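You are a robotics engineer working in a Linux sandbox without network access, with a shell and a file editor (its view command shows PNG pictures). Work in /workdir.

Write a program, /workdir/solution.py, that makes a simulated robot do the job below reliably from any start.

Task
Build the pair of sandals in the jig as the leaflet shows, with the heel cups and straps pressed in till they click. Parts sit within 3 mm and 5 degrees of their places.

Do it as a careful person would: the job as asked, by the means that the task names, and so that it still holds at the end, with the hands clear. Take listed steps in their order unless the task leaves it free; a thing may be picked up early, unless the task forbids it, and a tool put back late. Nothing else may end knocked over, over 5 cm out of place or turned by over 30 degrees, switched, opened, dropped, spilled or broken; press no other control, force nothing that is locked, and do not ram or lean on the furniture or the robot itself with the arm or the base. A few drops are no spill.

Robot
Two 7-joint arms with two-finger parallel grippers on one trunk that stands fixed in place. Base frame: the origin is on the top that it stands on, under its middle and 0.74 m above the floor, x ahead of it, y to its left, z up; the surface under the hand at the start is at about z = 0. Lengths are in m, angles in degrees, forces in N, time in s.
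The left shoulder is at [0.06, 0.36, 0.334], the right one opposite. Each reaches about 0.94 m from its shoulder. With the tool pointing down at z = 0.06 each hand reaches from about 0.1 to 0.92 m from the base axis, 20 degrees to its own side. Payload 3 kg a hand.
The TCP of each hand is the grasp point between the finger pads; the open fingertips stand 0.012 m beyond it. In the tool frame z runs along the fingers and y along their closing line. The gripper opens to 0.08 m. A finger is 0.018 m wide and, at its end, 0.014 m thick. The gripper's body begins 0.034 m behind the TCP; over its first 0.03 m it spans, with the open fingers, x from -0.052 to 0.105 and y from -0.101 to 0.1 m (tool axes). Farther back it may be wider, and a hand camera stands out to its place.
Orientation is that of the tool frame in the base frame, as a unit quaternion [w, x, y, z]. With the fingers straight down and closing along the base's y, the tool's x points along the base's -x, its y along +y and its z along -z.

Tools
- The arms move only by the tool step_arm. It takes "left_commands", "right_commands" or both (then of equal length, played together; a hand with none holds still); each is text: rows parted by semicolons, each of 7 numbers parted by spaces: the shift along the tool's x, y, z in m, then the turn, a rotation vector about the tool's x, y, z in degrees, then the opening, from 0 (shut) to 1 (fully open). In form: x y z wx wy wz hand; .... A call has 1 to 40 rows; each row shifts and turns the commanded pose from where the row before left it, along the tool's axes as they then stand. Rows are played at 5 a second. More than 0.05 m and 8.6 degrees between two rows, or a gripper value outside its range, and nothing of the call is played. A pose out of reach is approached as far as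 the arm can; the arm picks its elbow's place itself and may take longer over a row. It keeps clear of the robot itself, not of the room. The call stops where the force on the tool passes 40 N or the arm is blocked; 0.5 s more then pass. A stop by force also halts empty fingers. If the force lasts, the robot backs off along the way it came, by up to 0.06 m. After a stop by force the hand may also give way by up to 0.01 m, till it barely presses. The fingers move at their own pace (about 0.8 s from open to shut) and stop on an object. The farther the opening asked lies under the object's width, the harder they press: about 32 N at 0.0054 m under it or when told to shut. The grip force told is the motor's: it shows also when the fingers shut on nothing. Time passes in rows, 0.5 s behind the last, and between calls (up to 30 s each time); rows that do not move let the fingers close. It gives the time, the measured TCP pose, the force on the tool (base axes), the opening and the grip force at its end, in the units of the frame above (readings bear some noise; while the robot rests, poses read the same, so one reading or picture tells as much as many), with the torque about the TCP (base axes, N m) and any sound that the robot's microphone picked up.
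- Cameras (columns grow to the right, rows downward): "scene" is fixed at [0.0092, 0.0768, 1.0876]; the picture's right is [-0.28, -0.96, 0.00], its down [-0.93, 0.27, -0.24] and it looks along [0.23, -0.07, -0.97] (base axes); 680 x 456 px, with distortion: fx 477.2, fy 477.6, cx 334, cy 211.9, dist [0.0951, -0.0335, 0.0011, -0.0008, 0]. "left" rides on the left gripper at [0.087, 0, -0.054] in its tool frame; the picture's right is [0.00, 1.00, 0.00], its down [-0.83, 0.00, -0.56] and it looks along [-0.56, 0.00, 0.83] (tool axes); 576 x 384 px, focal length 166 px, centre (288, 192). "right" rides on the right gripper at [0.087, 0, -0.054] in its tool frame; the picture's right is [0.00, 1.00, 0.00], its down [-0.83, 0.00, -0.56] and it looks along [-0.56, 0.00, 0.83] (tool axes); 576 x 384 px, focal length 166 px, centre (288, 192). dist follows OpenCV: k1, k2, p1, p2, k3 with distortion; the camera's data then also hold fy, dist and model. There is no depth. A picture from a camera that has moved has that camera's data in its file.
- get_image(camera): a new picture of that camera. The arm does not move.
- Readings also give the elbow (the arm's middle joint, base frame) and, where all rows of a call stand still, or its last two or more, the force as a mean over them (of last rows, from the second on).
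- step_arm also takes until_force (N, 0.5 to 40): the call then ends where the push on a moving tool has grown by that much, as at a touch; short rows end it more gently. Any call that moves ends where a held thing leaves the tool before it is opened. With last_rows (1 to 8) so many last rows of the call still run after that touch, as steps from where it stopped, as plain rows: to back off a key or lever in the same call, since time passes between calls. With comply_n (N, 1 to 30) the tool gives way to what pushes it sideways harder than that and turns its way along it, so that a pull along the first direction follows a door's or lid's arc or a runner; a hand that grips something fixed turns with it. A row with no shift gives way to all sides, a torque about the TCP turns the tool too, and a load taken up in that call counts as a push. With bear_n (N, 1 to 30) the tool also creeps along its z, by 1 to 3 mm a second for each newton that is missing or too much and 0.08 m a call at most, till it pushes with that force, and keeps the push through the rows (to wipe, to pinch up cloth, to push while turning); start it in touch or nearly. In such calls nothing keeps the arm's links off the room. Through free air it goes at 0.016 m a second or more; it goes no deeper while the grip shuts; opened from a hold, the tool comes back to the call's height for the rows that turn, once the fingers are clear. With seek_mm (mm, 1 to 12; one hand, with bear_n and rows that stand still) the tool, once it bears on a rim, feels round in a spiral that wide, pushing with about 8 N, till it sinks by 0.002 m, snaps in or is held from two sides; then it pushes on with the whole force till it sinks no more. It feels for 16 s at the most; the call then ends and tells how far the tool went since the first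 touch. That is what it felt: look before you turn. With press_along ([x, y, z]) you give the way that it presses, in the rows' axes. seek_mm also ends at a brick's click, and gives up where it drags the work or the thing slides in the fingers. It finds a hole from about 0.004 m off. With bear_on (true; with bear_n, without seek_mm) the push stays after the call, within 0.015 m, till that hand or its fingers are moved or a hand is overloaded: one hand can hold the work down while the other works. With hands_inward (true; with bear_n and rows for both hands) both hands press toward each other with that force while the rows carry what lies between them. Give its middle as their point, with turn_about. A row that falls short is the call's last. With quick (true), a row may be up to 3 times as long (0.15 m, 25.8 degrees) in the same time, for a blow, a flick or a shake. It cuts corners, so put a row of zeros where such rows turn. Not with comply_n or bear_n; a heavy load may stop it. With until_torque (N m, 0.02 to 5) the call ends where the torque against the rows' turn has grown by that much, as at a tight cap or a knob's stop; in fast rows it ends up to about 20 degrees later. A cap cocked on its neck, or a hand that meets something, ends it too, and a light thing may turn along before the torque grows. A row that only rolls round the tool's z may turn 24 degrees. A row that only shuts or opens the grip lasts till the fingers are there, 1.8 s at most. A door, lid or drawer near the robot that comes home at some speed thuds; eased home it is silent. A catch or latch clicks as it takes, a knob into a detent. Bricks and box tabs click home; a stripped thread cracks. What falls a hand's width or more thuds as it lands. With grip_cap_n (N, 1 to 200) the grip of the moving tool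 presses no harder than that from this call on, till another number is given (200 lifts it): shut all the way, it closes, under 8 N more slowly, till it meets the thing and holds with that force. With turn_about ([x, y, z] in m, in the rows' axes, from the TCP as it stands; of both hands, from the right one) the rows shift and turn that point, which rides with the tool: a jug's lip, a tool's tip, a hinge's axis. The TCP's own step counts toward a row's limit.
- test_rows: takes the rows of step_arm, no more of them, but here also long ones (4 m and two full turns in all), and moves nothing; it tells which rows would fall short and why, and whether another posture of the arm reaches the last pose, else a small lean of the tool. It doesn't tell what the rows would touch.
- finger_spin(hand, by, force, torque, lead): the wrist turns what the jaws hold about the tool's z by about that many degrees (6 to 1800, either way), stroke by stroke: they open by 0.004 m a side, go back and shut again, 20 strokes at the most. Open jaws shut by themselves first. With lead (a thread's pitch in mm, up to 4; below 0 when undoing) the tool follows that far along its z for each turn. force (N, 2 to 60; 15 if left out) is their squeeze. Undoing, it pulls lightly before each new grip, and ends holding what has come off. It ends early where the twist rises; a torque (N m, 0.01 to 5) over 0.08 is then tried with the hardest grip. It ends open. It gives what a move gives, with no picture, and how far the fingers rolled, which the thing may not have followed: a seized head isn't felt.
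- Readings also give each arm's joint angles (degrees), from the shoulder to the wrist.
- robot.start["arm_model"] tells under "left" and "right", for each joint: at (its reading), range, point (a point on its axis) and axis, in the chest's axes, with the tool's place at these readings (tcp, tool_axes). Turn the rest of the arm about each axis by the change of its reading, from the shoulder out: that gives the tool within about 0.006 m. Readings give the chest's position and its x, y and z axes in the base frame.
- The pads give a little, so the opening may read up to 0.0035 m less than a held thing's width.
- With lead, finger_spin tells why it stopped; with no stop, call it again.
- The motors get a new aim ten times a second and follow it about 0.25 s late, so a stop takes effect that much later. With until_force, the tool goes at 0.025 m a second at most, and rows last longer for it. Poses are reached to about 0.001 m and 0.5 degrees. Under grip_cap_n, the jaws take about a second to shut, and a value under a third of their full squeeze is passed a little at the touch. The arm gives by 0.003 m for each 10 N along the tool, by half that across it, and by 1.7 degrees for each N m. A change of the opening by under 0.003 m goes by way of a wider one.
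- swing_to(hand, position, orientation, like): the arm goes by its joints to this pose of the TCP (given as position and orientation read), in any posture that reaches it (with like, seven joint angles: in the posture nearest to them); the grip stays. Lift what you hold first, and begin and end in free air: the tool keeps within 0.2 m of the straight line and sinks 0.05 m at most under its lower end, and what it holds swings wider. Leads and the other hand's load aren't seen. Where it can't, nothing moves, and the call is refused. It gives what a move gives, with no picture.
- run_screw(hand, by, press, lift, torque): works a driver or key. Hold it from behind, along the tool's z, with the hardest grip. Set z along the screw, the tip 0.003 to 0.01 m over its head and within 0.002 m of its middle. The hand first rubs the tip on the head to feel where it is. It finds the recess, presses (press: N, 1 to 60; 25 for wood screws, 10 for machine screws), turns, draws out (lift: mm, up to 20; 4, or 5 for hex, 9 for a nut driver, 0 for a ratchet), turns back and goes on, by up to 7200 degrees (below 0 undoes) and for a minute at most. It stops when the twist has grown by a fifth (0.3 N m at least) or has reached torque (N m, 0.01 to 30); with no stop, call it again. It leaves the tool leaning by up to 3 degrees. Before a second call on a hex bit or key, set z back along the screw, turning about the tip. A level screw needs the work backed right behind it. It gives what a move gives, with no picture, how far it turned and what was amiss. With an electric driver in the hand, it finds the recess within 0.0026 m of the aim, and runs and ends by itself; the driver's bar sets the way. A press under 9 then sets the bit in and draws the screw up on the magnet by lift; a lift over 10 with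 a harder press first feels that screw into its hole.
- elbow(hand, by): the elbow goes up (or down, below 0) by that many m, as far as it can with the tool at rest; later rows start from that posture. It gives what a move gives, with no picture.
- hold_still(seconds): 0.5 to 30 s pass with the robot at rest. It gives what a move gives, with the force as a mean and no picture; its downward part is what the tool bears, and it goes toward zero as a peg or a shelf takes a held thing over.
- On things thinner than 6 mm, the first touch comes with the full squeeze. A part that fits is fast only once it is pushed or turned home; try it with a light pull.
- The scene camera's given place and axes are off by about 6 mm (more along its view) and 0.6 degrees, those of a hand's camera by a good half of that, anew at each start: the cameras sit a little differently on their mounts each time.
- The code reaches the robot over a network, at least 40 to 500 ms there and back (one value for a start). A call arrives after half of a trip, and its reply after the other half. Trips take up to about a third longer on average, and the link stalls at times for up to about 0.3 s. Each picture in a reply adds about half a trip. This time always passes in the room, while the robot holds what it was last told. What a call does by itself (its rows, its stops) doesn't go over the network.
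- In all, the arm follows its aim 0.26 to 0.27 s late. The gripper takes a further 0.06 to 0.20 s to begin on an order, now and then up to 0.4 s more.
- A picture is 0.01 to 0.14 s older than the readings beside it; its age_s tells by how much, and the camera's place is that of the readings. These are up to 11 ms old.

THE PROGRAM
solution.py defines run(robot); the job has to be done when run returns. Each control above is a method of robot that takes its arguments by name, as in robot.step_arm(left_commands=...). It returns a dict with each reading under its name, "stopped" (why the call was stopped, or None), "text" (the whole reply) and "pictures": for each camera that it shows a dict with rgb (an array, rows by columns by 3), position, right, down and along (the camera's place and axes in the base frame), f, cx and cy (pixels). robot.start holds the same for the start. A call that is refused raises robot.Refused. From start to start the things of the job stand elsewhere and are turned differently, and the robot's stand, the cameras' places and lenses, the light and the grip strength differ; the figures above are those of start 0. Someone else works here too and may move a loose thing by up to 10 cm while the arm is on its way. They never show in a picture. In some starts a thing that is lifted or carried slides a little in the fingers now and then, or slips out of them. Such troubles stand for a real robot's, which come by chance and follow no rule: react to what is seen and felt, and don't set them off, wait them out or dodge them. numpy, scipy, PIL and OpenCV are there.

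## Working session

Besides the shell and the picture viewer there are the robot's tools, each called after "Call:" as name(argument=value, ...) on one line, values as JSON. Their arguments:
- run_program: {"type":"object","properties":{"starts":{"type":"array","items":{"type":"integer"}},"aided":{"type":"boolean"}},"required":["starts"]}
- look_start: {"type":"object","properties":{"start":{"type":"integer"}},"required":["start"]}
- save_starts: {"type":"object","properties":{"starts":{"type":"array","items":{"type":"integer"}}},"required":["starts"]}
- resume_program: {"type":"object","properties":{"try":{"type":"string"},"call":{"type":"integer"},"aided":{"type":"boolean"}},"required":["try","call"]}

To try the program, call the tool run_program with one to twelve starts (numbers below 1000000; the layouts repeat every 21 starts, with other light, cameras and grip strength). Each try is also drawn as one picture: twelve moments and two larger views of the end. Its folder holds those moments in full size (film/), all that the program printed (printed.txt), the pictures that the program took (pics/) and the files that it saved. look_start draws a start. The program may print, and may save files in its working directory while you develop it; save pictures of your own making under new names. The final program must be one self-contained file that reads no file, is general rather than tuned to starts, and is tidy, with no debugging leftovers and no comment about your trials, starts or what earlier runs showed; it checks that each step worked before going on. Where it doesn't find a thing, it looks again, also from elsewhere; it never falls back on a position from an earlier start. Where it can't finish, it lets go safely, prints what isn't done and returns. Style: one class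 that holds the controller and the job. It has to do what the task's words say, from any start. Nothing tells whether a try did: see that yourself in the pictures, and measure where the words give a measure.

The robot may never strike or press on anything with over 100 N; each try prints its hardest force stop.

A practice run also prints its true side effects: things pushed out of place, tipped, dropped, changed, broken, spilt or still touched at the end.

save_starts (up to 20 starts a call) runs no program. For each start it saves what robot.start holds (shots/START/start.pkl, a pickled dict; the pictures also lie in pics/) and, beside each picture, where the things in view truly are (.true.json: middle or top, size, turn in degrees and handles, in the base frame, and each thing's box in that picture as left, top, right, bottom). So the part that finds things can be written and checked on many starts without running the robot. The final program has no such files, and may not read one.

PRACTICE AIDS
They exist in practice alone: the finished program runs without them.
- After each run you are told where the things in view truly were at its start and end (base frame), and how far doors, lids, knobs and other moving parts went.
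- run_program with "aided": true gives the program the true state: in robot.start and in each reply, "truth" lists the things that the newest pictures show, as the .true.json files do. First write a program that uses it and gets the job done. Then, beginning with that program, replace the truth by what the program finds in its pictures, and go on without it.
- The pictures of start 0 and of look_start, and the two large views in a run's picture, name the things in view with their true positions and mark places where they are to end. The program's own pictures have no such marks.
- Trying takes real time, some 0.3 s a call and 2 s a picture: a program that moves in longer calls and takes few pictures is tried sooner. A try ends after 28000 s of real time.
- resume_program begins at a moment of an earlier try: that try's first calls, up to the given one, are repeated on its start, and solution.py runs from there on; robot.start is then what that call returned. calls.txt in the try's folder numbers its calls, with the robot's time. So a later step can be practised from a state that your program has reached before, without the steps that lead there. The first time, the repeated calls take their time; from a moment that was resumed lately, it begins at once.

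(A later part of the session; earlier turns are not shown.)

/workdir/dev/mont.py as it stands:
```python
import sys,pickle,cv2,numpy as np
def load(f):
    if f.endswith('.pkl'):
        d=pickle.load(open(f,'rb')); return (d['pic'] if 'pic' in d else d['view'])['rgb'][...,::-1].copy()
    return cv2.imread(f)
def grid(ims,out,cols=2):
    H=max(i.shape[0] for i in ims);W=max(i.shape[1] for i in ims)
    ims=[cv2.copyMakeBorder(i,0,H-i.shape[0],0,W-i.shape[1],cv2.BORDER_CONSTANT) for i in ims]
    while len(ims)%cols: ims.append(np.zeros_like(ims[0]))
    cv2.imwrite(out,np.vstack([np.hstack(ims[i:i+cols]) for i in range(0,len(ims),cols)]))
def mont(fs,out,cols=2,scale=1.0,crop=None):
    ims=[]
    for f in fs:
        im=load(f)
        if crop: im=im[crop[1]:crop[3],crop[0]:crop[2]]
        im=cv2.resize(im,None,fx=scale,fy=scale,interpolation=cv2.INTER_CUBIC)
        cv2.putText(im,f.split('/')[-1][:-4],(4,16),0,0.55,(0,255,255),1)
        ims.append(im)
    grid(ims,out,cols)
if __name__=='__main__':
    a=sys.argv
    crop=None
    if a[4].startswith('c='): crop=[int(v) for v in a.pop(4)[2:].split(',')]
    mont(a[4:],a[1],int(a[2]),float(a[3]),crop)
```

Call:
run_program(starts=[52,53,54,55,57,58,59,61,63,69])

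```text
start 52: the program ran to its end; ended at 1177 s after 741 calls; force stops 0; side effects: none; picture: runs/047_start52/film.png
truly, at the start (base frame, m): left sandal outsole middle [0.412, 0.265, 0.02], turned 0.0 degrees; left sandal midsole middle [0.412, 0.07, 0.022], turned 0.0 degrees; left sandal footbed middle [0.412, 0.168, 0.02], turned 0.0 degrees; heel cushion middle [0.252, 0.045, 0.021], turned -90.0 degrees; right sandal outsole middle [0.412, -0.486, 0.02], turned 0.0 degrees; right sandal midsole middle [0.412, -0.291, 0.022], turned 0.0 degrees; right sandal footbed middle [0.412, -0.388, 0.02], turned 0.0 degrees; heel cushion middle [0.252, -0.265, 0.021], turned -90.0 degrees; heel cup middle [0.175, 0.179, 0.025], turned -90.0 degrees; instep strap middle [0.167, 0.037, 0.01], turned -15.0 degrees; toe strap middle [0.176, 0.285, 0.01], turned -85.0 degrees; heel cup middle [0.153, -0.095, 0.025], turned -85.0 degrees; instep strap middle [0.253, -0.591, 0.01], turned 121.0 degrees; sandal leaflet middle [0.637, -0.11, 0.133], turned -90.0 degrees; sandal jig middle [0.367, -0.11, 0.03], turned -90.0 degrees; sandal board middle [0.367, -0.11, 0.015], turned -90.0 degrees
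truly, at the end (base frame, m): left sandal outsole middle [0.367, -0.058, 0.024], turned 0.0 degrees; left sandal midsole middle [0.366, -0.058, 0.032], turned 0.0 degrees; left sandal footbed middle [0.367, -0.059, 0.039], turned 0.0 degrees; heel cushion middle [0.304, -0.059, 0.04], turned -89.0 degrees; right sandal outsole middle [0.367, -0.163, 0.024], turned 0.0 degrees; right sandal midsole middle [0.367, -0.163, 0.032], turned 0.0 degrees; right sandal footbed middle [0.367, -0.163, 0.039], turned 0.0 degrees; heel cushion middle [0.304, -0.163, 0.04], turned -90.0 degrees; heel cup middle [0.301, -0.058, 0.048], turned 0.0 degrees; instep strap middle [0.378, -0.055, 0.053], turned 0.0 degrees; toe strap middle [0.419, -0.06, 0.047], turned 0.0 degrees; heel cup middle [0.301, -0.163, 0.048], turned 0.0 degrees; instep strap middle [0.379, -0.167, 0.053], turned -1.0 degrees; toe strap middle [0.419, -0.162, 0.047], turned 0.0 degrees
Both outsoles are in place.
Both midsoles are in place.
Both footbeds are in place.
Both cushions are in place.
Both heel cups are in place.
Both instep straps are in place.
Trying again: the toe strap could not be handed over.
Both toe straps are in place.
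Both sandals are built.

start 53: the program ran to its end; ended at 1572 s after 846 calls; force stops 0; side effects: none; picture: runs/047_start53/film.png
truly, at the start (base frame, m): left sandal outsole middle [0.412, 0.465, 0.02], turned 0.0 degrees; left sandal midsole middle [0.412, 0.27, 0.022], turned 0.0 degrees; left sandal footbed middle [0.412, 0.368, 0.02], turned 0.0 degrees; heel cushion middle [0.252, 0.245, 0.021], turned -90.0 degrees; right sandal outsole middle [0.412, -0.285, 0.02], turned 0.0 degrees; right sandal midsole middle [0.412, -0.09, 0.022], turned 0.0 degrees; right sandal footbed middle [0.412, -0.188, 0.02], turned 0.0 degrees; heel cushion middle [0.252, -0.065, 0.021], turned -90.0 degrees; heel cup middle [0.184, 0.415, 0.025], turned 166.0 degrees; instep strap middle [0.182, 0.113, 0.01], turned 14.0 degrees; toe strap middle [0.225, 0.565, 0.023], turned 67.0 degrees; heel cup middle [0.174, -0.076, 0.025], turned 12.0 degrees; instep strap middle [0.155, -0.241, 0.01], turned 144.0 degrees; toe strap middle [0.138, -0.166, 0.01], turned 175.0 degrees; sandal leaflet middle [0.646, 0.099, 0.133], turned -89.0 degrees; sandal jig middle [0.367, 0.09, 0.03], turned -90.0 degrees
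truly, at the end (base frame, m): left sandal outsole middle [0.367, 0.142, 0.024], turned 0.0 degrees; left sandal midsole middle [0.367, 0.142, 0.032], turned 0.0 degrees; left sandal footbed middle [0.367, 0.142, 0.039], turned 0.0 degrees; heel cushion middle [0.304, 0.142, 0.04], turned -90.0 degrees; right sandal outsole middle [0.367, 0.037, 0.024], turned 0.0 degrees; right sandal midsole middle [0.367, 0.037, 0.032], turned 0.0 degrees; right sandal footbed middle [0.366, 0.037, 0.039], turned 0.0 degrees; heel cushion middle [0.303, 0.037, 0.04], turned -49.0 degrees; heel cup middle [0.301, 0.142, 0.048], turned 0.0 degrees; instep strap middle [0.378, 0.146, 0.053], turned -1.0 degrees; toe strap middle [0.419, 0.141, 0.047], turned 0.0 degrees; heel cup middle [0.301, 0.037, 0.048], turned 1.0 degrees; instep strap middle [0.378, 0.033, 0.053], turned 1.0 degrees; toe strap middle [0.419, 0.038, 0.047], turned -179.0 degrees
Trying again: the outsole has turned in the fingers.
Trying again: the outsole could not be handed over.
Trying again: the outsole has turned in the fingers.
Both outsoles are in place.
Trying again: the right arm did not get where it was sent (stopped (left hand): the held thing left the tool; the commanded pose is now the measured one).
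Trying again: the midsole slipped out of the left hand.
Both midsoles are in place.
Both footbeds are in place.
Trying again: the fingers did not shut on the cushion as they should.
Trying again: the fingers did not shut on the cushion as they should.
Trying again: the fingers did not shut on the cushion as they should.
Trying again: the finger met something beside the cushion.
Trying again: the fingers met something on their way to the cushion.
Trying again: the fingers met something on their way to the cushion.
Trying again: the fingers met something on their way to the cushion.
Trying again: there is no room to grip the cushion.
Both cushions are in place.
Both heel cups are in place.
Trying again: the fingers met something on their way to the instep strap.
Both instep straps are in place.
Both toe straps are in place.
Both sandals are built.

start 54: the program ran to its end; ended at 1335 s after 828 calls; force stops 0; side effects: none; picture: runs/047_start54/film.png
truly, at the start (base frame, m): left sandal outsole middle [0.412, 0.465, 0.02], turned 0.0 degrees; left sandal midsole middle [0.412, 0.27, 0.022], turned 0.0 degrees; left sandal footbed middle [0.412, 0.368, 0.02], turned 0.0 degrees; heel cushion middle [0.252, 0.245, 0.021], turned -90.0 degrees; right sandal outsole middle [0.412, -0.285, 0.02], turned 0.0 degrees; right sandal midsole middle [0.412, -0.09, 0.022], turned 0.0 degrees; right sandal footbed middle [0.412, -0.188, 0.02], turned 0.0 degrees; heel cushion middle [0.252, -0.065, 0.021], turned -90.0 degrees; heel cup middle [0.159, 0.143, 0.02], turned -114.0 degrees; instep strap middle [0.18, 0.335, 0.01], turned -130.0 degrees; toe strap middle [0.159, 0.487, 0.023], turned -14.0 degrees; heel cup middle [0.363, -0.384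, 0.025], turned -63.0 degrees; instep strap middle [0.191, -0.263, 0.02], turned 0.0 degrees; toe strap middle [0.154, -0.065, 0.023], turned 36.0 degrees; sandal leaflet middle [0.637, 0.09, 0.133], turned -90.0 degrees; sandal jig middle [0.367, 0.09, 0.03], turned -90.0 degrees
truly, at the end (base frame, m): left sandal outsole middle [0.378, 0.134, 0.024], turned 0.0 degrees; left sandal midsole middle [0.378, 0.134, 0.032], turned 0.0 degrees; left sandal footbed middle [0.378, 0.134, 0.039], turned 0.0 degrees; heel cushion middle [0.314, 0.134, 0.04], turned -90.0 degrees; right sandal outsole middle [0.376, 0.029, 0.024], turned -1.0 degrees; right sandal midsole middle [0.376, 0.029, 0.032], turned -1.0 degrees; right sandal footbed middle [0.376, 0.029, 0.039], turned -1.0 degrees; heel cushion middle [0.313, 0.03, 0.04], turned -127.0 degrees; heel cup middle [0.311, 0.134, 0.048], turned 0.0 degrees; instep strap middle [0.389, 0.138, 0.053], turned 179.0 degrees; toe strap middle [0.429, 0.133, 0.047], turned 0.0 degrees; heel cup middle [0.31, 0.03, 0.048], turned -1.0 degrees; instep strap middle [0.387, 0.025, 0.053], turned 0.0 degrees; toe strap middle [0.428, 0.029, 0.047], turned 179.0 degrees
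Both outsoles are in place.
Both midsoles are in place.
Trying again: the footbed slipped out of the left hand.
Both footbeds are in place.
Both cushions are in place.
Both heel cups are in place.
Trying again: the instep strap is not where it was.
Trying again: the fingers met something on their way to the instep strap.
Trying again: the fingers met something on their way to the instep strap.
Trying again: the fingers met something on their way to the instep strap.
Trying again: the fingers met something on their way to the instep strap.
Trying again: the place for the instep strap is not where it was.
Both instep straps are in place.
Both toe straps are in place.
Both sandals are built.

start 55: the program ran to its end; ended at 1120 s after 635 calls; force stops 0; side effects: none; picture: runs/047_start55/film.png
truly, at the start (base frame, m): left sandal outsole middle [0.412, 0.465, 0.02], turned 0.0 degrees; left sandal midsole middle [0.412, 0.27, 0.022], turned 0.0 degrees; left sandal footbed middle [0.412, 0.368, 0.02], turned 0.0 degrees; heel cushion middle [0.252, 0.245, 0.021], turned -90.0 degrees; right sandal outsole middle [0.412, -0.286, 0.02], turned 0.0 degrees; right sandal midsole middle [0.412, -0.091, 0.022], turned 0.0 degrees; right sandal footbed middle [0.412, -0.188, 0.02], turned 0.0 degrees; heel cushion middle [0.252, -0.065, 0.021], turned -90.0 degrees; heel cup middle [0.251, 0.32, 0.036], turned 0.0 degrees; instep strap middle [0.195, 0.134, 0.015], turned 0.0 degrees; toe strap middle [0.189, 0.299, 0.023], turned 28.0 degrees; heel cup middle [0.233, -0.367, 0.025], turned -129.0 degrees; instep strap middle [0.157, -0.113, 0.01], turned 124.0 degrees; toe strap middle [0.191, -0.005, 0.023], turned 30.0 degrees;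 sandal leaflet middle [0.639, 0.101, 0.133], turned -91.0 degrees; sandal jig middle [0.367, 0.09, 0.03], turned -90.0 degrees
truly, at the end (base frame, m): left sandal outsole middle [0.367, 0.142, 0.024], turned 0.0 degrees; left sandal midsole middle [0.367, 0.142, 0.032], turned 0.0 degrees; left sandal footbed middle [0.367, 0.142, 0.039], turned 0.0 degrees; heel cushion middle [0.304, 0.142, 0.04], turned -91.0 degrees; right sandal outsole middle [0.367, 0.037, 0.024], turned 0.0 degrees; right sandal midsole middle [0.368, 0.037, 0.032], turned 0.0 degrees; right sandal footbed middle [0.368, 0.037, 0.039], turned 0.0 degrees; heel cushion middle [0.304, 0.037, 0.04], turned -28.0 degrees; heel cup middle [0.3, 0.142, 0.048], turned -1.0 degrees; instep strap middle [0.378, 0.146, 0.053], turned 180.0 degrees; toe strap middle [0.419, 0.141, 0.047], turned 180.0 degrees; heel cup middle [0.301, 0.038, 0.048], turned 0.0 degrees; instep strap middle [0.378, 0.033, 0.053], turned -1.0 degrees; toe strap middle [0.419, 0.038, 0.047], turned 0.0 degrees
Both outsoles are in place.
Both midsoles are in place.
Both footbeds are in place.
Both cushions are in place.
Both heel cups are in place.
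Trying again: the instep strap is not where it was.
Both instep straps are in place.
Both toe straps are in place.
Both sandals are built.

start 57: the program ran to its end; ended at 1160 s after 687 calls; force stops 0; side effects: none; picture: runs/047_start57/film.png
truly, at the start (base frame, m): left sandal outsole middle [0.412, 0.365, 0.02], turned 0.0 degrees; left sandal midsole middle [0.412, 0.17, 0.022], turned 0.0 degrees; left sandal footbed middle [0.412, 0.268, 0.02], turned 0.0 degrees; heel cushion middle [0.252, 0.145, 0.021], turned -90.0 degrees; right sandal outsole middle [0.412, -0.385, 0.02], turned 0.0 degrees; right sandal midsole middle [0.412, -0.19, 0.022], turned 0.0 degrees; right sandal footbed middle [0.412, -0.288, 0.02], turned 0.0 degrees; heel cushion middle [0.252, -0.165, 0.021], turned -90.0 degrees; heel cup middle [0.181, 0.403, 0.025], turned 119.0 degrees; instep strap middle [0.201, 0.48, 0.01], turned -32.0 degrees; toe strap middle [0.164, 0.262, 0.023], turned -42.0 degrees; heel cup middle [0.181, -0.295, 0.02], turned -109.0 degrees; instep strap middle [0.176, -0.112, 0.01], turned -63.0 degrees; toe strap middle [0.181, -0.178, 0.023], turned -30.0 degrees; sandal leaflet middle [0.637, -0.01, 0.133], turned -90.0 degrees; sandal jig middle [0.367, -0.01, 0.03], turned -90.0 degrees
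truly, at the end (base frame, m): left sandal outsole middle [0.367, 0.042, 0.024], turned 0.0 degrees; left sandal midsole middle [0.367, 0.043, 0.032], turned 0.0 degrees; left sandal footbed middle [0.367, 0.043, 0.039], turned 0.0 degrees; heel cushion middle [0.304, 0.043, 0.04], turned -70.0 degrees; right sandal outsole middle [0.367, -0.063, 0.024], turned 0.0 degrees; right sandal midsole middle [0.367, -0.063, 0.032], turned 0.0 degrees; right sandal footbed middle [0.367, -0.063, 0.039], turned 0.0 degrees; heel cushion middle [0.304, -0.063, 0.04], turned -88.0 degrees; heel cup middle [0.301, 0.041, 0.048], turned 0.0 degrees; instep strap middle [0.378, 0.046, 0.053], turned 1.0 degrees; toe strap middle [0.419, 0.041, 0.047], turned 2.0 degrees; heel cup middle [0.3, -0.062, 0.048], turned 0.0 degrees; instep strap middle [0.378, -0.067, 0.053], turned 1.0 degrees; toe strap middle [0.418, -0.061, 0.047], turned 0.0 degrees
Both outsoles are in place.
Both midsoles are in place.
Both footbeds are in place.
Both cushions are in place.
Both heel cups are in place.
Trying again: the instep strap is not where it was.
Both instep straps are in place.
Both toe straps are in place.
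Both sandals are built.

start 58: the program ran to its end; ended at 1002 s after 679 calls; force stops 0; side effects: none; picture: runs/047_start58/film.png
truly, at the start (base frame, m): left sandal outsole middle [0.412, 0.415, 0.02], turned 0.0 degrees; left sandal midsole middle [0.412, 0.22, 0.022], turned 0.0 degrees; left sandal footbed middle [0.412, 0.318, 0.02], turned 0.0 degrees; heel cushion middle [0.252, 0.195, 0.021], turned -90.0 degrees; right sandal outsole middle [0.412, -0.335, 0.02], turned 0.0 degrees; right sandal midsole middle [0.412, -0.14, 0.022], turned 0.0 degrees; right sandal footbed middle [0.412, -0.238, 0.02], turned 0.0 degrees; heel cushion middle [0.252, -0.115, 0.021], turned -90.0 degrees; heel cup middle [0.176, 0.157, 0.025], turned 166.0 degrees; instep strap middle [0.165, 0.058, 0.01], turned 87.0 degrees; toe strap middle [0.183, 0.383, 0.023], turned 34.0 degrees; heel cup middle [0.443, -0.416, 0.025], turned 113.0 degrees; instep strap middle [0.224, -0.395, 0.011], turned -122.0 degrees; toe strap middle [0.149, -0.164, 0.023], turned -54.0 degrees; sandal leaflet middle [0.641, -0.013, 0.133], turned -88.0 degrees; sandal jig middle [0.367, 0.04, 0.03], turned -90.0 degrees
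truly, at the end (base frame, m): left sandal outsole middle [0.366, 0.093, 0.024], turned 0.0 degrees; left sandal midsole middle [0.366, 0.093, 0.032], turned 0.0 degrees; left sandal footbed middle [0.366, 0.093, 0.039], turned 0.0 degrees; heel cushion middle [0.303, 0.092, 0.04], turned -91.0 degrees; right sandal outsole middle [0.367, -0.013, 0.024], turned 1.0 degrees; right sandal midsole middle [0.367, -0.012, 0.032], turned 0.0 degrees; right sandal footbed middle [0.367, -0.013, 0.039], turned 0.0 degrees; heel cushion middle [0.304, -0.012, 0.04], turned -104.0 degrees; heel cup middle [0.3, 0.092, 0.048], turned 1.0 degrees; instep strap middle [0.377, 0.097, 0.053], turned 0.0 degrees; toe strap middle [0.418, 0.092, 0.047], turned 0.0 degrees; heel cup middle [0.301, -0.013, 0.048], turned 0.0 degrees; instep strap middle [0.378, -0.017, 0.053], turned -180.0 degrees; toe strap middle [0.419, -0.011, 0.047], turned 0.0 degrees
Both outsoles are in place.
Both midsoles are in place.
Both footbeds are in place.
Trying again: the cushion has turned in the fingers.
Both cushions are in place.
Both heel cups are in place.
Both instep straps are in place.
Trying again: the toe strap has turned in the fingers.
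Both toe straps are in place.
Both sandals are built.

start 59: the program ran to its end; ended at 1016 s after 702 calls; force stops 0; side effects: none; picture: runs/047_start59/film.png
truly, at the start (base frame, m): left sandal outsole middle [0.412, 0.265, 0.02], turned 0.0 degrees; left sandal midsole middle [0.412, 0.07, 0.022], turned 0.0 degrees; left sandal footbed middle [0.412, 0.168, 0.02], turned 0.0 degrees; heel cushion middle [0.252, 0.045, 0.021], turned -90.0 degrees; right sandal outsole middle [0.412, -0.486, 0.02], turned 0.0 degrees; right sandal midsole middle [0.412, -0.291, 0.022], turned 0.0 degrees; right sandal footbed middle [0.412, -0.388, 0.02], turned 0.0 degrees; heel cushion middle [0.252, -0.265, 0.021], turned -90.0 degrees; heel cup middle [0.205, -0.167, 0.028], turned -178.0 degrees; instep strap middle [0.14, 0.024, 0.01], turned -41.0 degrees; toe strap middle [0.155, 0.187, 0.023], turned 124.0 degrees; heel cup middle [0.414, -0.581, 0.025], turned 161.0 degrees; instep strap middle [0.276, -0.589, 0.01], turned 114.0 degrees; toe strap middle [0.169, -0.466, 0.01], turned 72.0 degrees; sandal leaflet middle [0.643, -0.097, 0.133], turned -89.0 degrees; sandal jig middle [0.367, -0.11, 0.03], turned -90.0 degrees
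truly, at the end (base frame, m): left sandal outsole middle [0.367, -0.058, 0.024], turned 0.0 degrees; left sandal midsole middle [0.366, -0.058, 0.032], turned 0.0 degrees; left sandal footbed middle [0.366, -0.058, 0.039], turned 0.0 degrees; heel cushion middle [0.303, -0.058, 0.04], turned -90.0 degrees; right sandal outsole middle [0.367, -0.162, 0.024], turned 1.0 degrees; right sandal midsole middle [0.367, -0.162, 0.032], turned 0.0 degrees; right sandal footbed middle [0.367, -0.162, 0.039], turned 0.0 degrees; heel cushion middle [0.304, -0.162, 0.04], turned -93.0 degrees; heel cup middle [0.3, -0.058, 0.048], turned -1.0 degrees; instep strap middle [0.378, -0.054, 0.053], turned 0.0 degrees; toe strap middle [0.419, -0.06, 0.047], turned 179.0 degrees; heel cup middle [0.3, -0.163, 0.048], turned 0.0 degrees; instep strap middle [0.378, -0.166, 0.053], turned -1.0 degrees; toe strap middle [0.418, -0.161, 0.047], turned 179.0 degrees
Both outsoles are in place.
Both midsoles are in place.
Both footbeds are in place.
Both cushions are in place.
Both heel cups are in place.
Both instep straps are in place.
Trying again: the right arm found no way to its goal.
Trying again: the toe strap could not be handed over.
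Both toe straps are in place.
Both sandals are built.

start 61: the program ran to its end; ended at 1305 s after 761 calls; force stops 0; side effects: none; picture: runs/047_start61/film.png
truly, at the start (base frame, m): left sandal outsole middle [0.362, 0.365, 0.02], turned 0.0 degrees; left sandal midsole middle [0.362, 0.17, 0.022], turned 0.0 degrees; left sandal footbed middle [0.362, 0.268, 0.02], turned 0.0 degrees; heel cushion middle [0.202, 0.145, 0.021], turned -90.0 degrees; right sandal outsole middle [0.362, -0.385, 0.02], turned 0.0 degrees; right sandal midsole middle [0.362, -0.19, 0.022], turned 0.0 degrees; right sandal footbed middle [0.362, -0.288, 0.02], turned 0.0 degrees; heel cushion middle [0.202, -0.165, 0.021], turned -90.0 degrees; heel cup middle [0.201, 0.22, 0.036], turned 0.0 degrees; instep strap middle [0.153, 0.122, 0.015], turned 38.0 degrees; toe strap middle [0.121, 0.228, 0.01], turned 150.0 degrees; heel cup middle [0.222, -0.464, 0.025], turned 90.0 degrees; instep strap middle [0.121, -0.116, 0.01], turned 99.0 degrees; toe strap middle [0.11, -0.196, 0.023], turned -112.0 degrees; sandal leaflet middle [0.586, -0.149, 0.133], turned -90.0 degrees; sandal jig middle [0.317, -0.01, 0.03], turned -90.0 degrees
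truly, at the end (base frame, m): left sandal outsole middle [0.316, 0.043, 0.024], turned 0.0 degrees; left sandal midsole middle [0.316, 0.042, 0.032], turned 0.0 degrees; left sandal footbed middle [0.317, 0.043, 0.039], turned 0.0 degrees; heel cushion middle [0.254, 0.043, 0.04], turned -71.0 degrees; right sandal outsole middle [0.317, -0.062, 0.024], turned 0.0 degrees; right sandal midsole middle [0.317, -0.062, 0.032], turned 0.0 degrees; right sandal footbed middle [0.317, -0.062, 0.039], turned 0.0 degrees; heel cushion middle [0.254, -0.062, 0.04], turned -48.0 degrees; heel cup middle [0.25, 0.042, 0.048], turned -1.0 degrees; instep strap middle [0.327, 0.046, 0.053], turned 0.0 degrees; toe strap middle [0.368, 0.041, 0.047], turned 180.0 degrees; heel cup middle [0.25, -0.062, 0.048], turned 0.0 degrees; instep strap middle [0.328, -0.066, 0.053], turned 0.0 degrees; toe strap middle [0.368, -0.061, 0.047], turned -1.0 degrees
Both outsoles are in place.
Both midsoles are in place.
Both footbeds are in place.
Trying again: the fingers did not shut on the cushion as they should.
Trying again: there is no room to grip the cushion.
Both cushions are in place.
Trying again: the heel cup is not where it was.
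Trying again: the right arm found no way to its goal.
Trying again: the right arm found no way to its goal.
Both heel cups are in place.
Both instep straps are in place.
Both toe straps are in place.
Both sandals are built.

start 63: the program ran to its end; ended at 1178 s after 455 calls; force stops 0; side effects: none; picture: runs/047_start63/film.png
truly, at the start (base frame, m): left sandal outsole middle [0.412, 0.265, 0.02], turned 0.0 degrees; left sandal midsole middle [0.412, 0.07, 0.022], turned 0.0 degrees; left sandal footbed middle [0.412, 0.168, 0.02], turned 0.0 degrees; heel cushion middle [0.252, 0.045, 0.021], turned -90.0 degrees; right sandal outsole middle [0.412, -0.486, 0.02], turned 0.0 degrees; right sandal midsole middle [0.412, -0.291, 0.022], turned 0.0 degrees; right sandal footbed middle [0.412, -0.388, 0.02], turned 0.0 degrees; heel cushion middle [0.252, -0.265, 0.021], turned -90.0 degrees; heel cup middle [0.185, 0.177, 0.025], turned -174.0 degrees; instep strap middle [0.166, 0.259, 0.01], turned -131.0 degrees; toe strap middle [0.436, 0.333, 0.023], turned 83.0 degrees; heel cup middle [0.193, -0.343, 0.027], turned 108.0 degrees; instep strap middle [0.193, -0.195, 0.015], turned 0.0 degrees; toe strap middle [0.383, -0.574, 0.023], turned 6.0 degrees; sandal leaflet middle [0.642, -0.105, 0.133], turned -91.0 degrees; sandal jig middle [0.367, -0.11, 0.03], turned -90.0 degrees
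truly, at the end (base frame, m): left sandal outsole middle [0.366, -0.057, 0.024], turned 0.0 degrees; left sandal midsole middle [0.366, -0.057, 0.032], turned 0.0 degrees; left sandal footbed middle [0.367, -0.057, 0.039], turned 0.0 degrees; heel cushion middle [0.304, -0.059, 0.04], turned 50.0 degrees; right sandal outsole middle [0.367, -0.162, 0.024], turned 0.0 degrees; right sandal midsole middle [0.366, -0.162, 0.032], turned 0.0 degrees; right sandal footbed middle [0.367, -0.162, 0.039], turned 0.0 degrees; heel cushion middle [0.304, -0.163, 0.04], turned -71.0 degrees; heel cup middle [0.185, 0.177, 0.025], turned -174.0 degrees; instep strap middle [0.166, 0.259, 0.01], turned -131.0 degrees; toe strap middle [0.436, 0.333, 0.023], turned 83.0 degrees; heel cup middle [0.193, -0.343, 0.027], turned 108.0 degrees; instep strap middle [0.193, -0.195, 0.015], turned 0.0 degrees; toe strap middle [0.383, -0.574, 0.023], turned 6.0 degrees
Both outsoles are in place.
Both midsoles are in place.
Both footbeds are in place.
Trying again: the fingers did not shut on the cushion as they should.
Trying again: there is no room to grip the cushion.
Trying again: there is no room to grip the cushion.
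Trying again: there is no room to grip the cushion.
Trying again: there is no room to grip the cushion.
Trying again: there is no room to grip the cushion.
Trying again: there is no room to grip the cushion.
Trying again: there is no room to grip the cushion.
Trying again: there is no room to grip the cushion.
Trying again: there is no room to grip the cushion.
Trying again: there is no room to grip the cushion.
Trying again: there is no room to grip the cushion.
Trying again: there is no room to grip the cushion.
Trying again: there is no room to grip the cushion.
Trying again: there is no room to grip the cushion.
Trying again: there is no room to grip the cushion.
Trying again: there is no room to grip the cushion.
Trying again: there is no room to grip the cushion.
Trying again: there is no room to grip the cushion.
Trying again: there is no room to grip the cushion.
Stopped: the right cushion would not go home.
Not done: right cushion, left heel cup, right heel cup, left instep strap, right instep strap, left toe strap, right toe strap.

start 69: the program ran to its end; ended at 1056 s after 647 calls; force stops 0; side effects: none; picture: runs/047_start69/film.png
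truly, at the start (base frame, m): left sandal outsole middle [0.412, 0.365, 0.02], turned 0.0 degrees; left sandal midsole middle [0.412, 0.17, 0.022], turned 0.0 degrees; left sandal footbed middle [0.412, 0.268, 0.02], turned 0.0 degrees; heel cushion middle [0.252, 0.145, 0.021], turned -90.0 degrees; right sandal outsole middle [0.412, -0.385, 0.02], turned 0.0 degrees; right sandal midsole middle [0.412, -0.19, 0.022], turned 0.0 degrees; right sandal footbed middle [0.412, -0.288, 0.02], turned 0.0 degrees; heel cushion middle [0.252, -0.165, 0.021], turned -90.0 degrees; heel cup middle [0.186, 0.309, 0.025], turned -50.0 degrees; instep strap middle [0.202, 0.019, 0.03], turned 178.0 degrees; toe strap middle [0.185, 0.146, 0.024], turned -131.0 degrees; heel cup middle [0.182, -0.176, 0.025], turned -149.0 degrees; instep strap middle [0.325, -0.489, 0.01], turned 105.0 degrees; toe strap middle [0.166, -0.437, 0.023], turned 57.0 degrees; sandal leaflet middle [0.637, -0.01, 0.133], turned -90.0 degrees; sandal jig middle [0.367, -0.01, 0.03], turned -90.0 degrees
truly, at the end (base frame, m): left sandal outsole middle [0.366, 0.042, 0.024], turned 0.0 degrees; left sandal midsole middle [0.366, 0.042, 0.032], turned 0.0 degrees; left sandal footbed middle [0.367, 0.042, 0.039], turned 0.0 degrees; heel cushion middle [0.303, 0.042, 0.04], turned -91.0 degrees; right sandal outsole middle [0.367, -0.063, 0.024], turned 0.0 degrees; right sandal midsole middle [0.367, -0.062, 0.032], turned 0.0 degrees; right sandal footbed middle [0.367, -0.063, 0.039], turned 0.0 degrees; heel cushion middle [0.304, -0.062, 0.04], turned -88.0 degrees; heel cup middle [0.3, 0.042, 0.048], turned -1.0 degrees; instep strap middle [0.378, 0.046, 0.053], turned -180.0 degrees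; toe strap middle [0.418, 0.04, 0.047], turned 0.0 degrees; heel cup middle [0.3, -0.062, 0.048], turned 0.0 degrees; instep strap middle [0.378, -0.067, 0.053], turned -1.0 degrees; toe strap middle [0.419, -0.062, 0.047], turned 180.0 degrees
Both outsoles are in place.
Both midsoles are in place.
Both footbeds are in place.
Both cushions are in place.
Both heel cups are in place.
Both instep straps are in place.
Trying again: the toe strap could not be handed over.
Trying again: the toe strap could not be handed over.
Both toe straps are in place.
Both sandals are built.
```

```bash
cd /workdir; cmp solution.py dev/final_047.py && echo same; grep -nE "open\(|pickle|truth|note\(|imwrite" solution.py; python3 dev/mont.py v/a.png 4 .66 $(ls runs/047_start63/pics/*.png | tail -12 | head -8) $(ls runs/047_start54/film/*.png | tail -5 | sed -n '1p;2p;3p;5p')
```

```text
same
```

View /workdir/v/a.png

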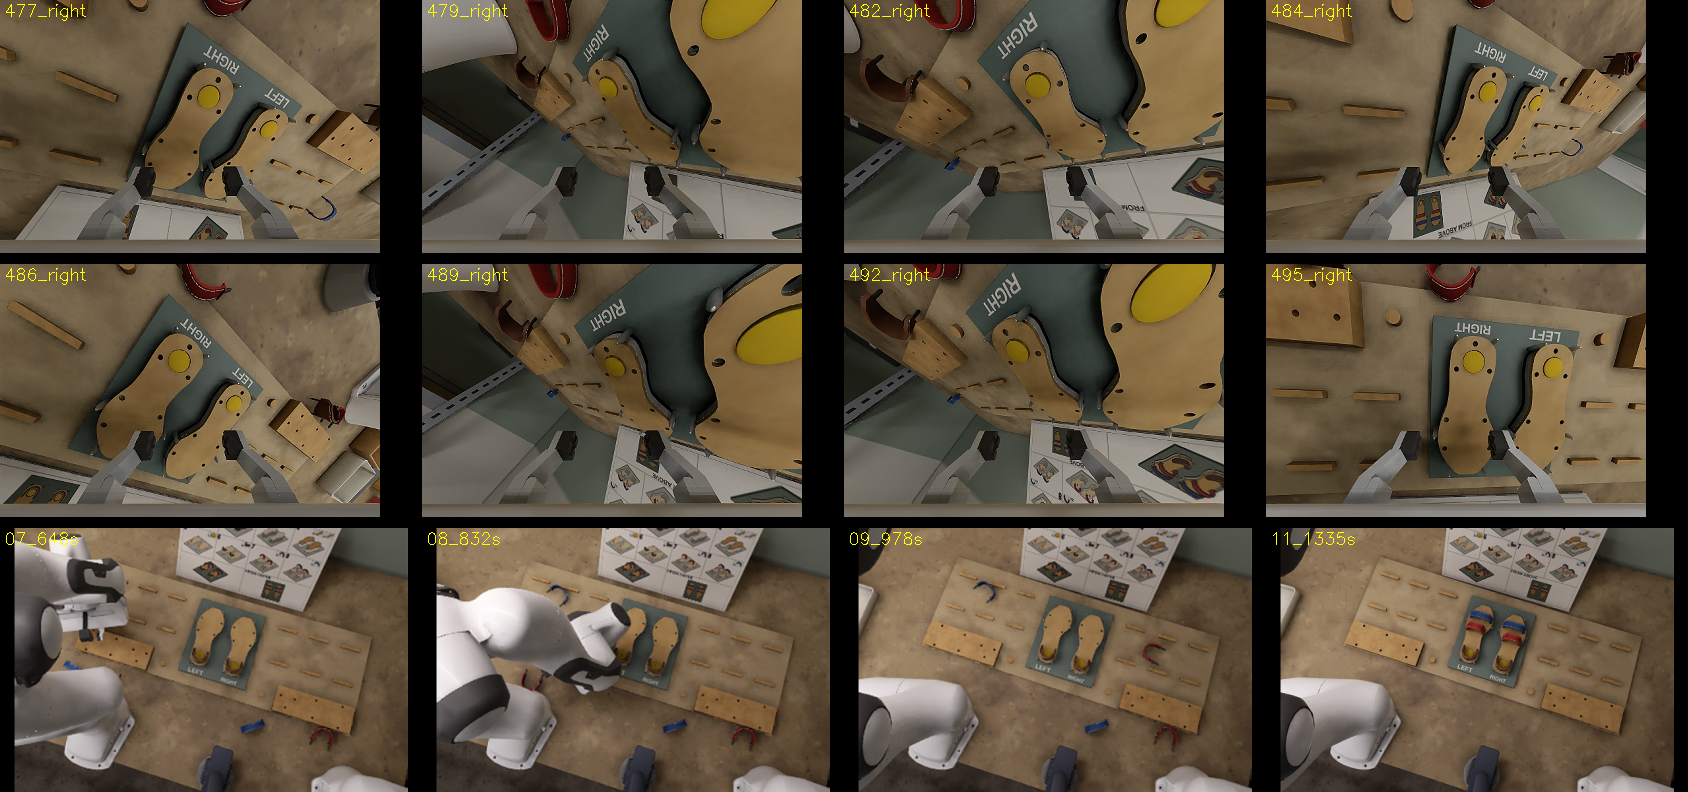

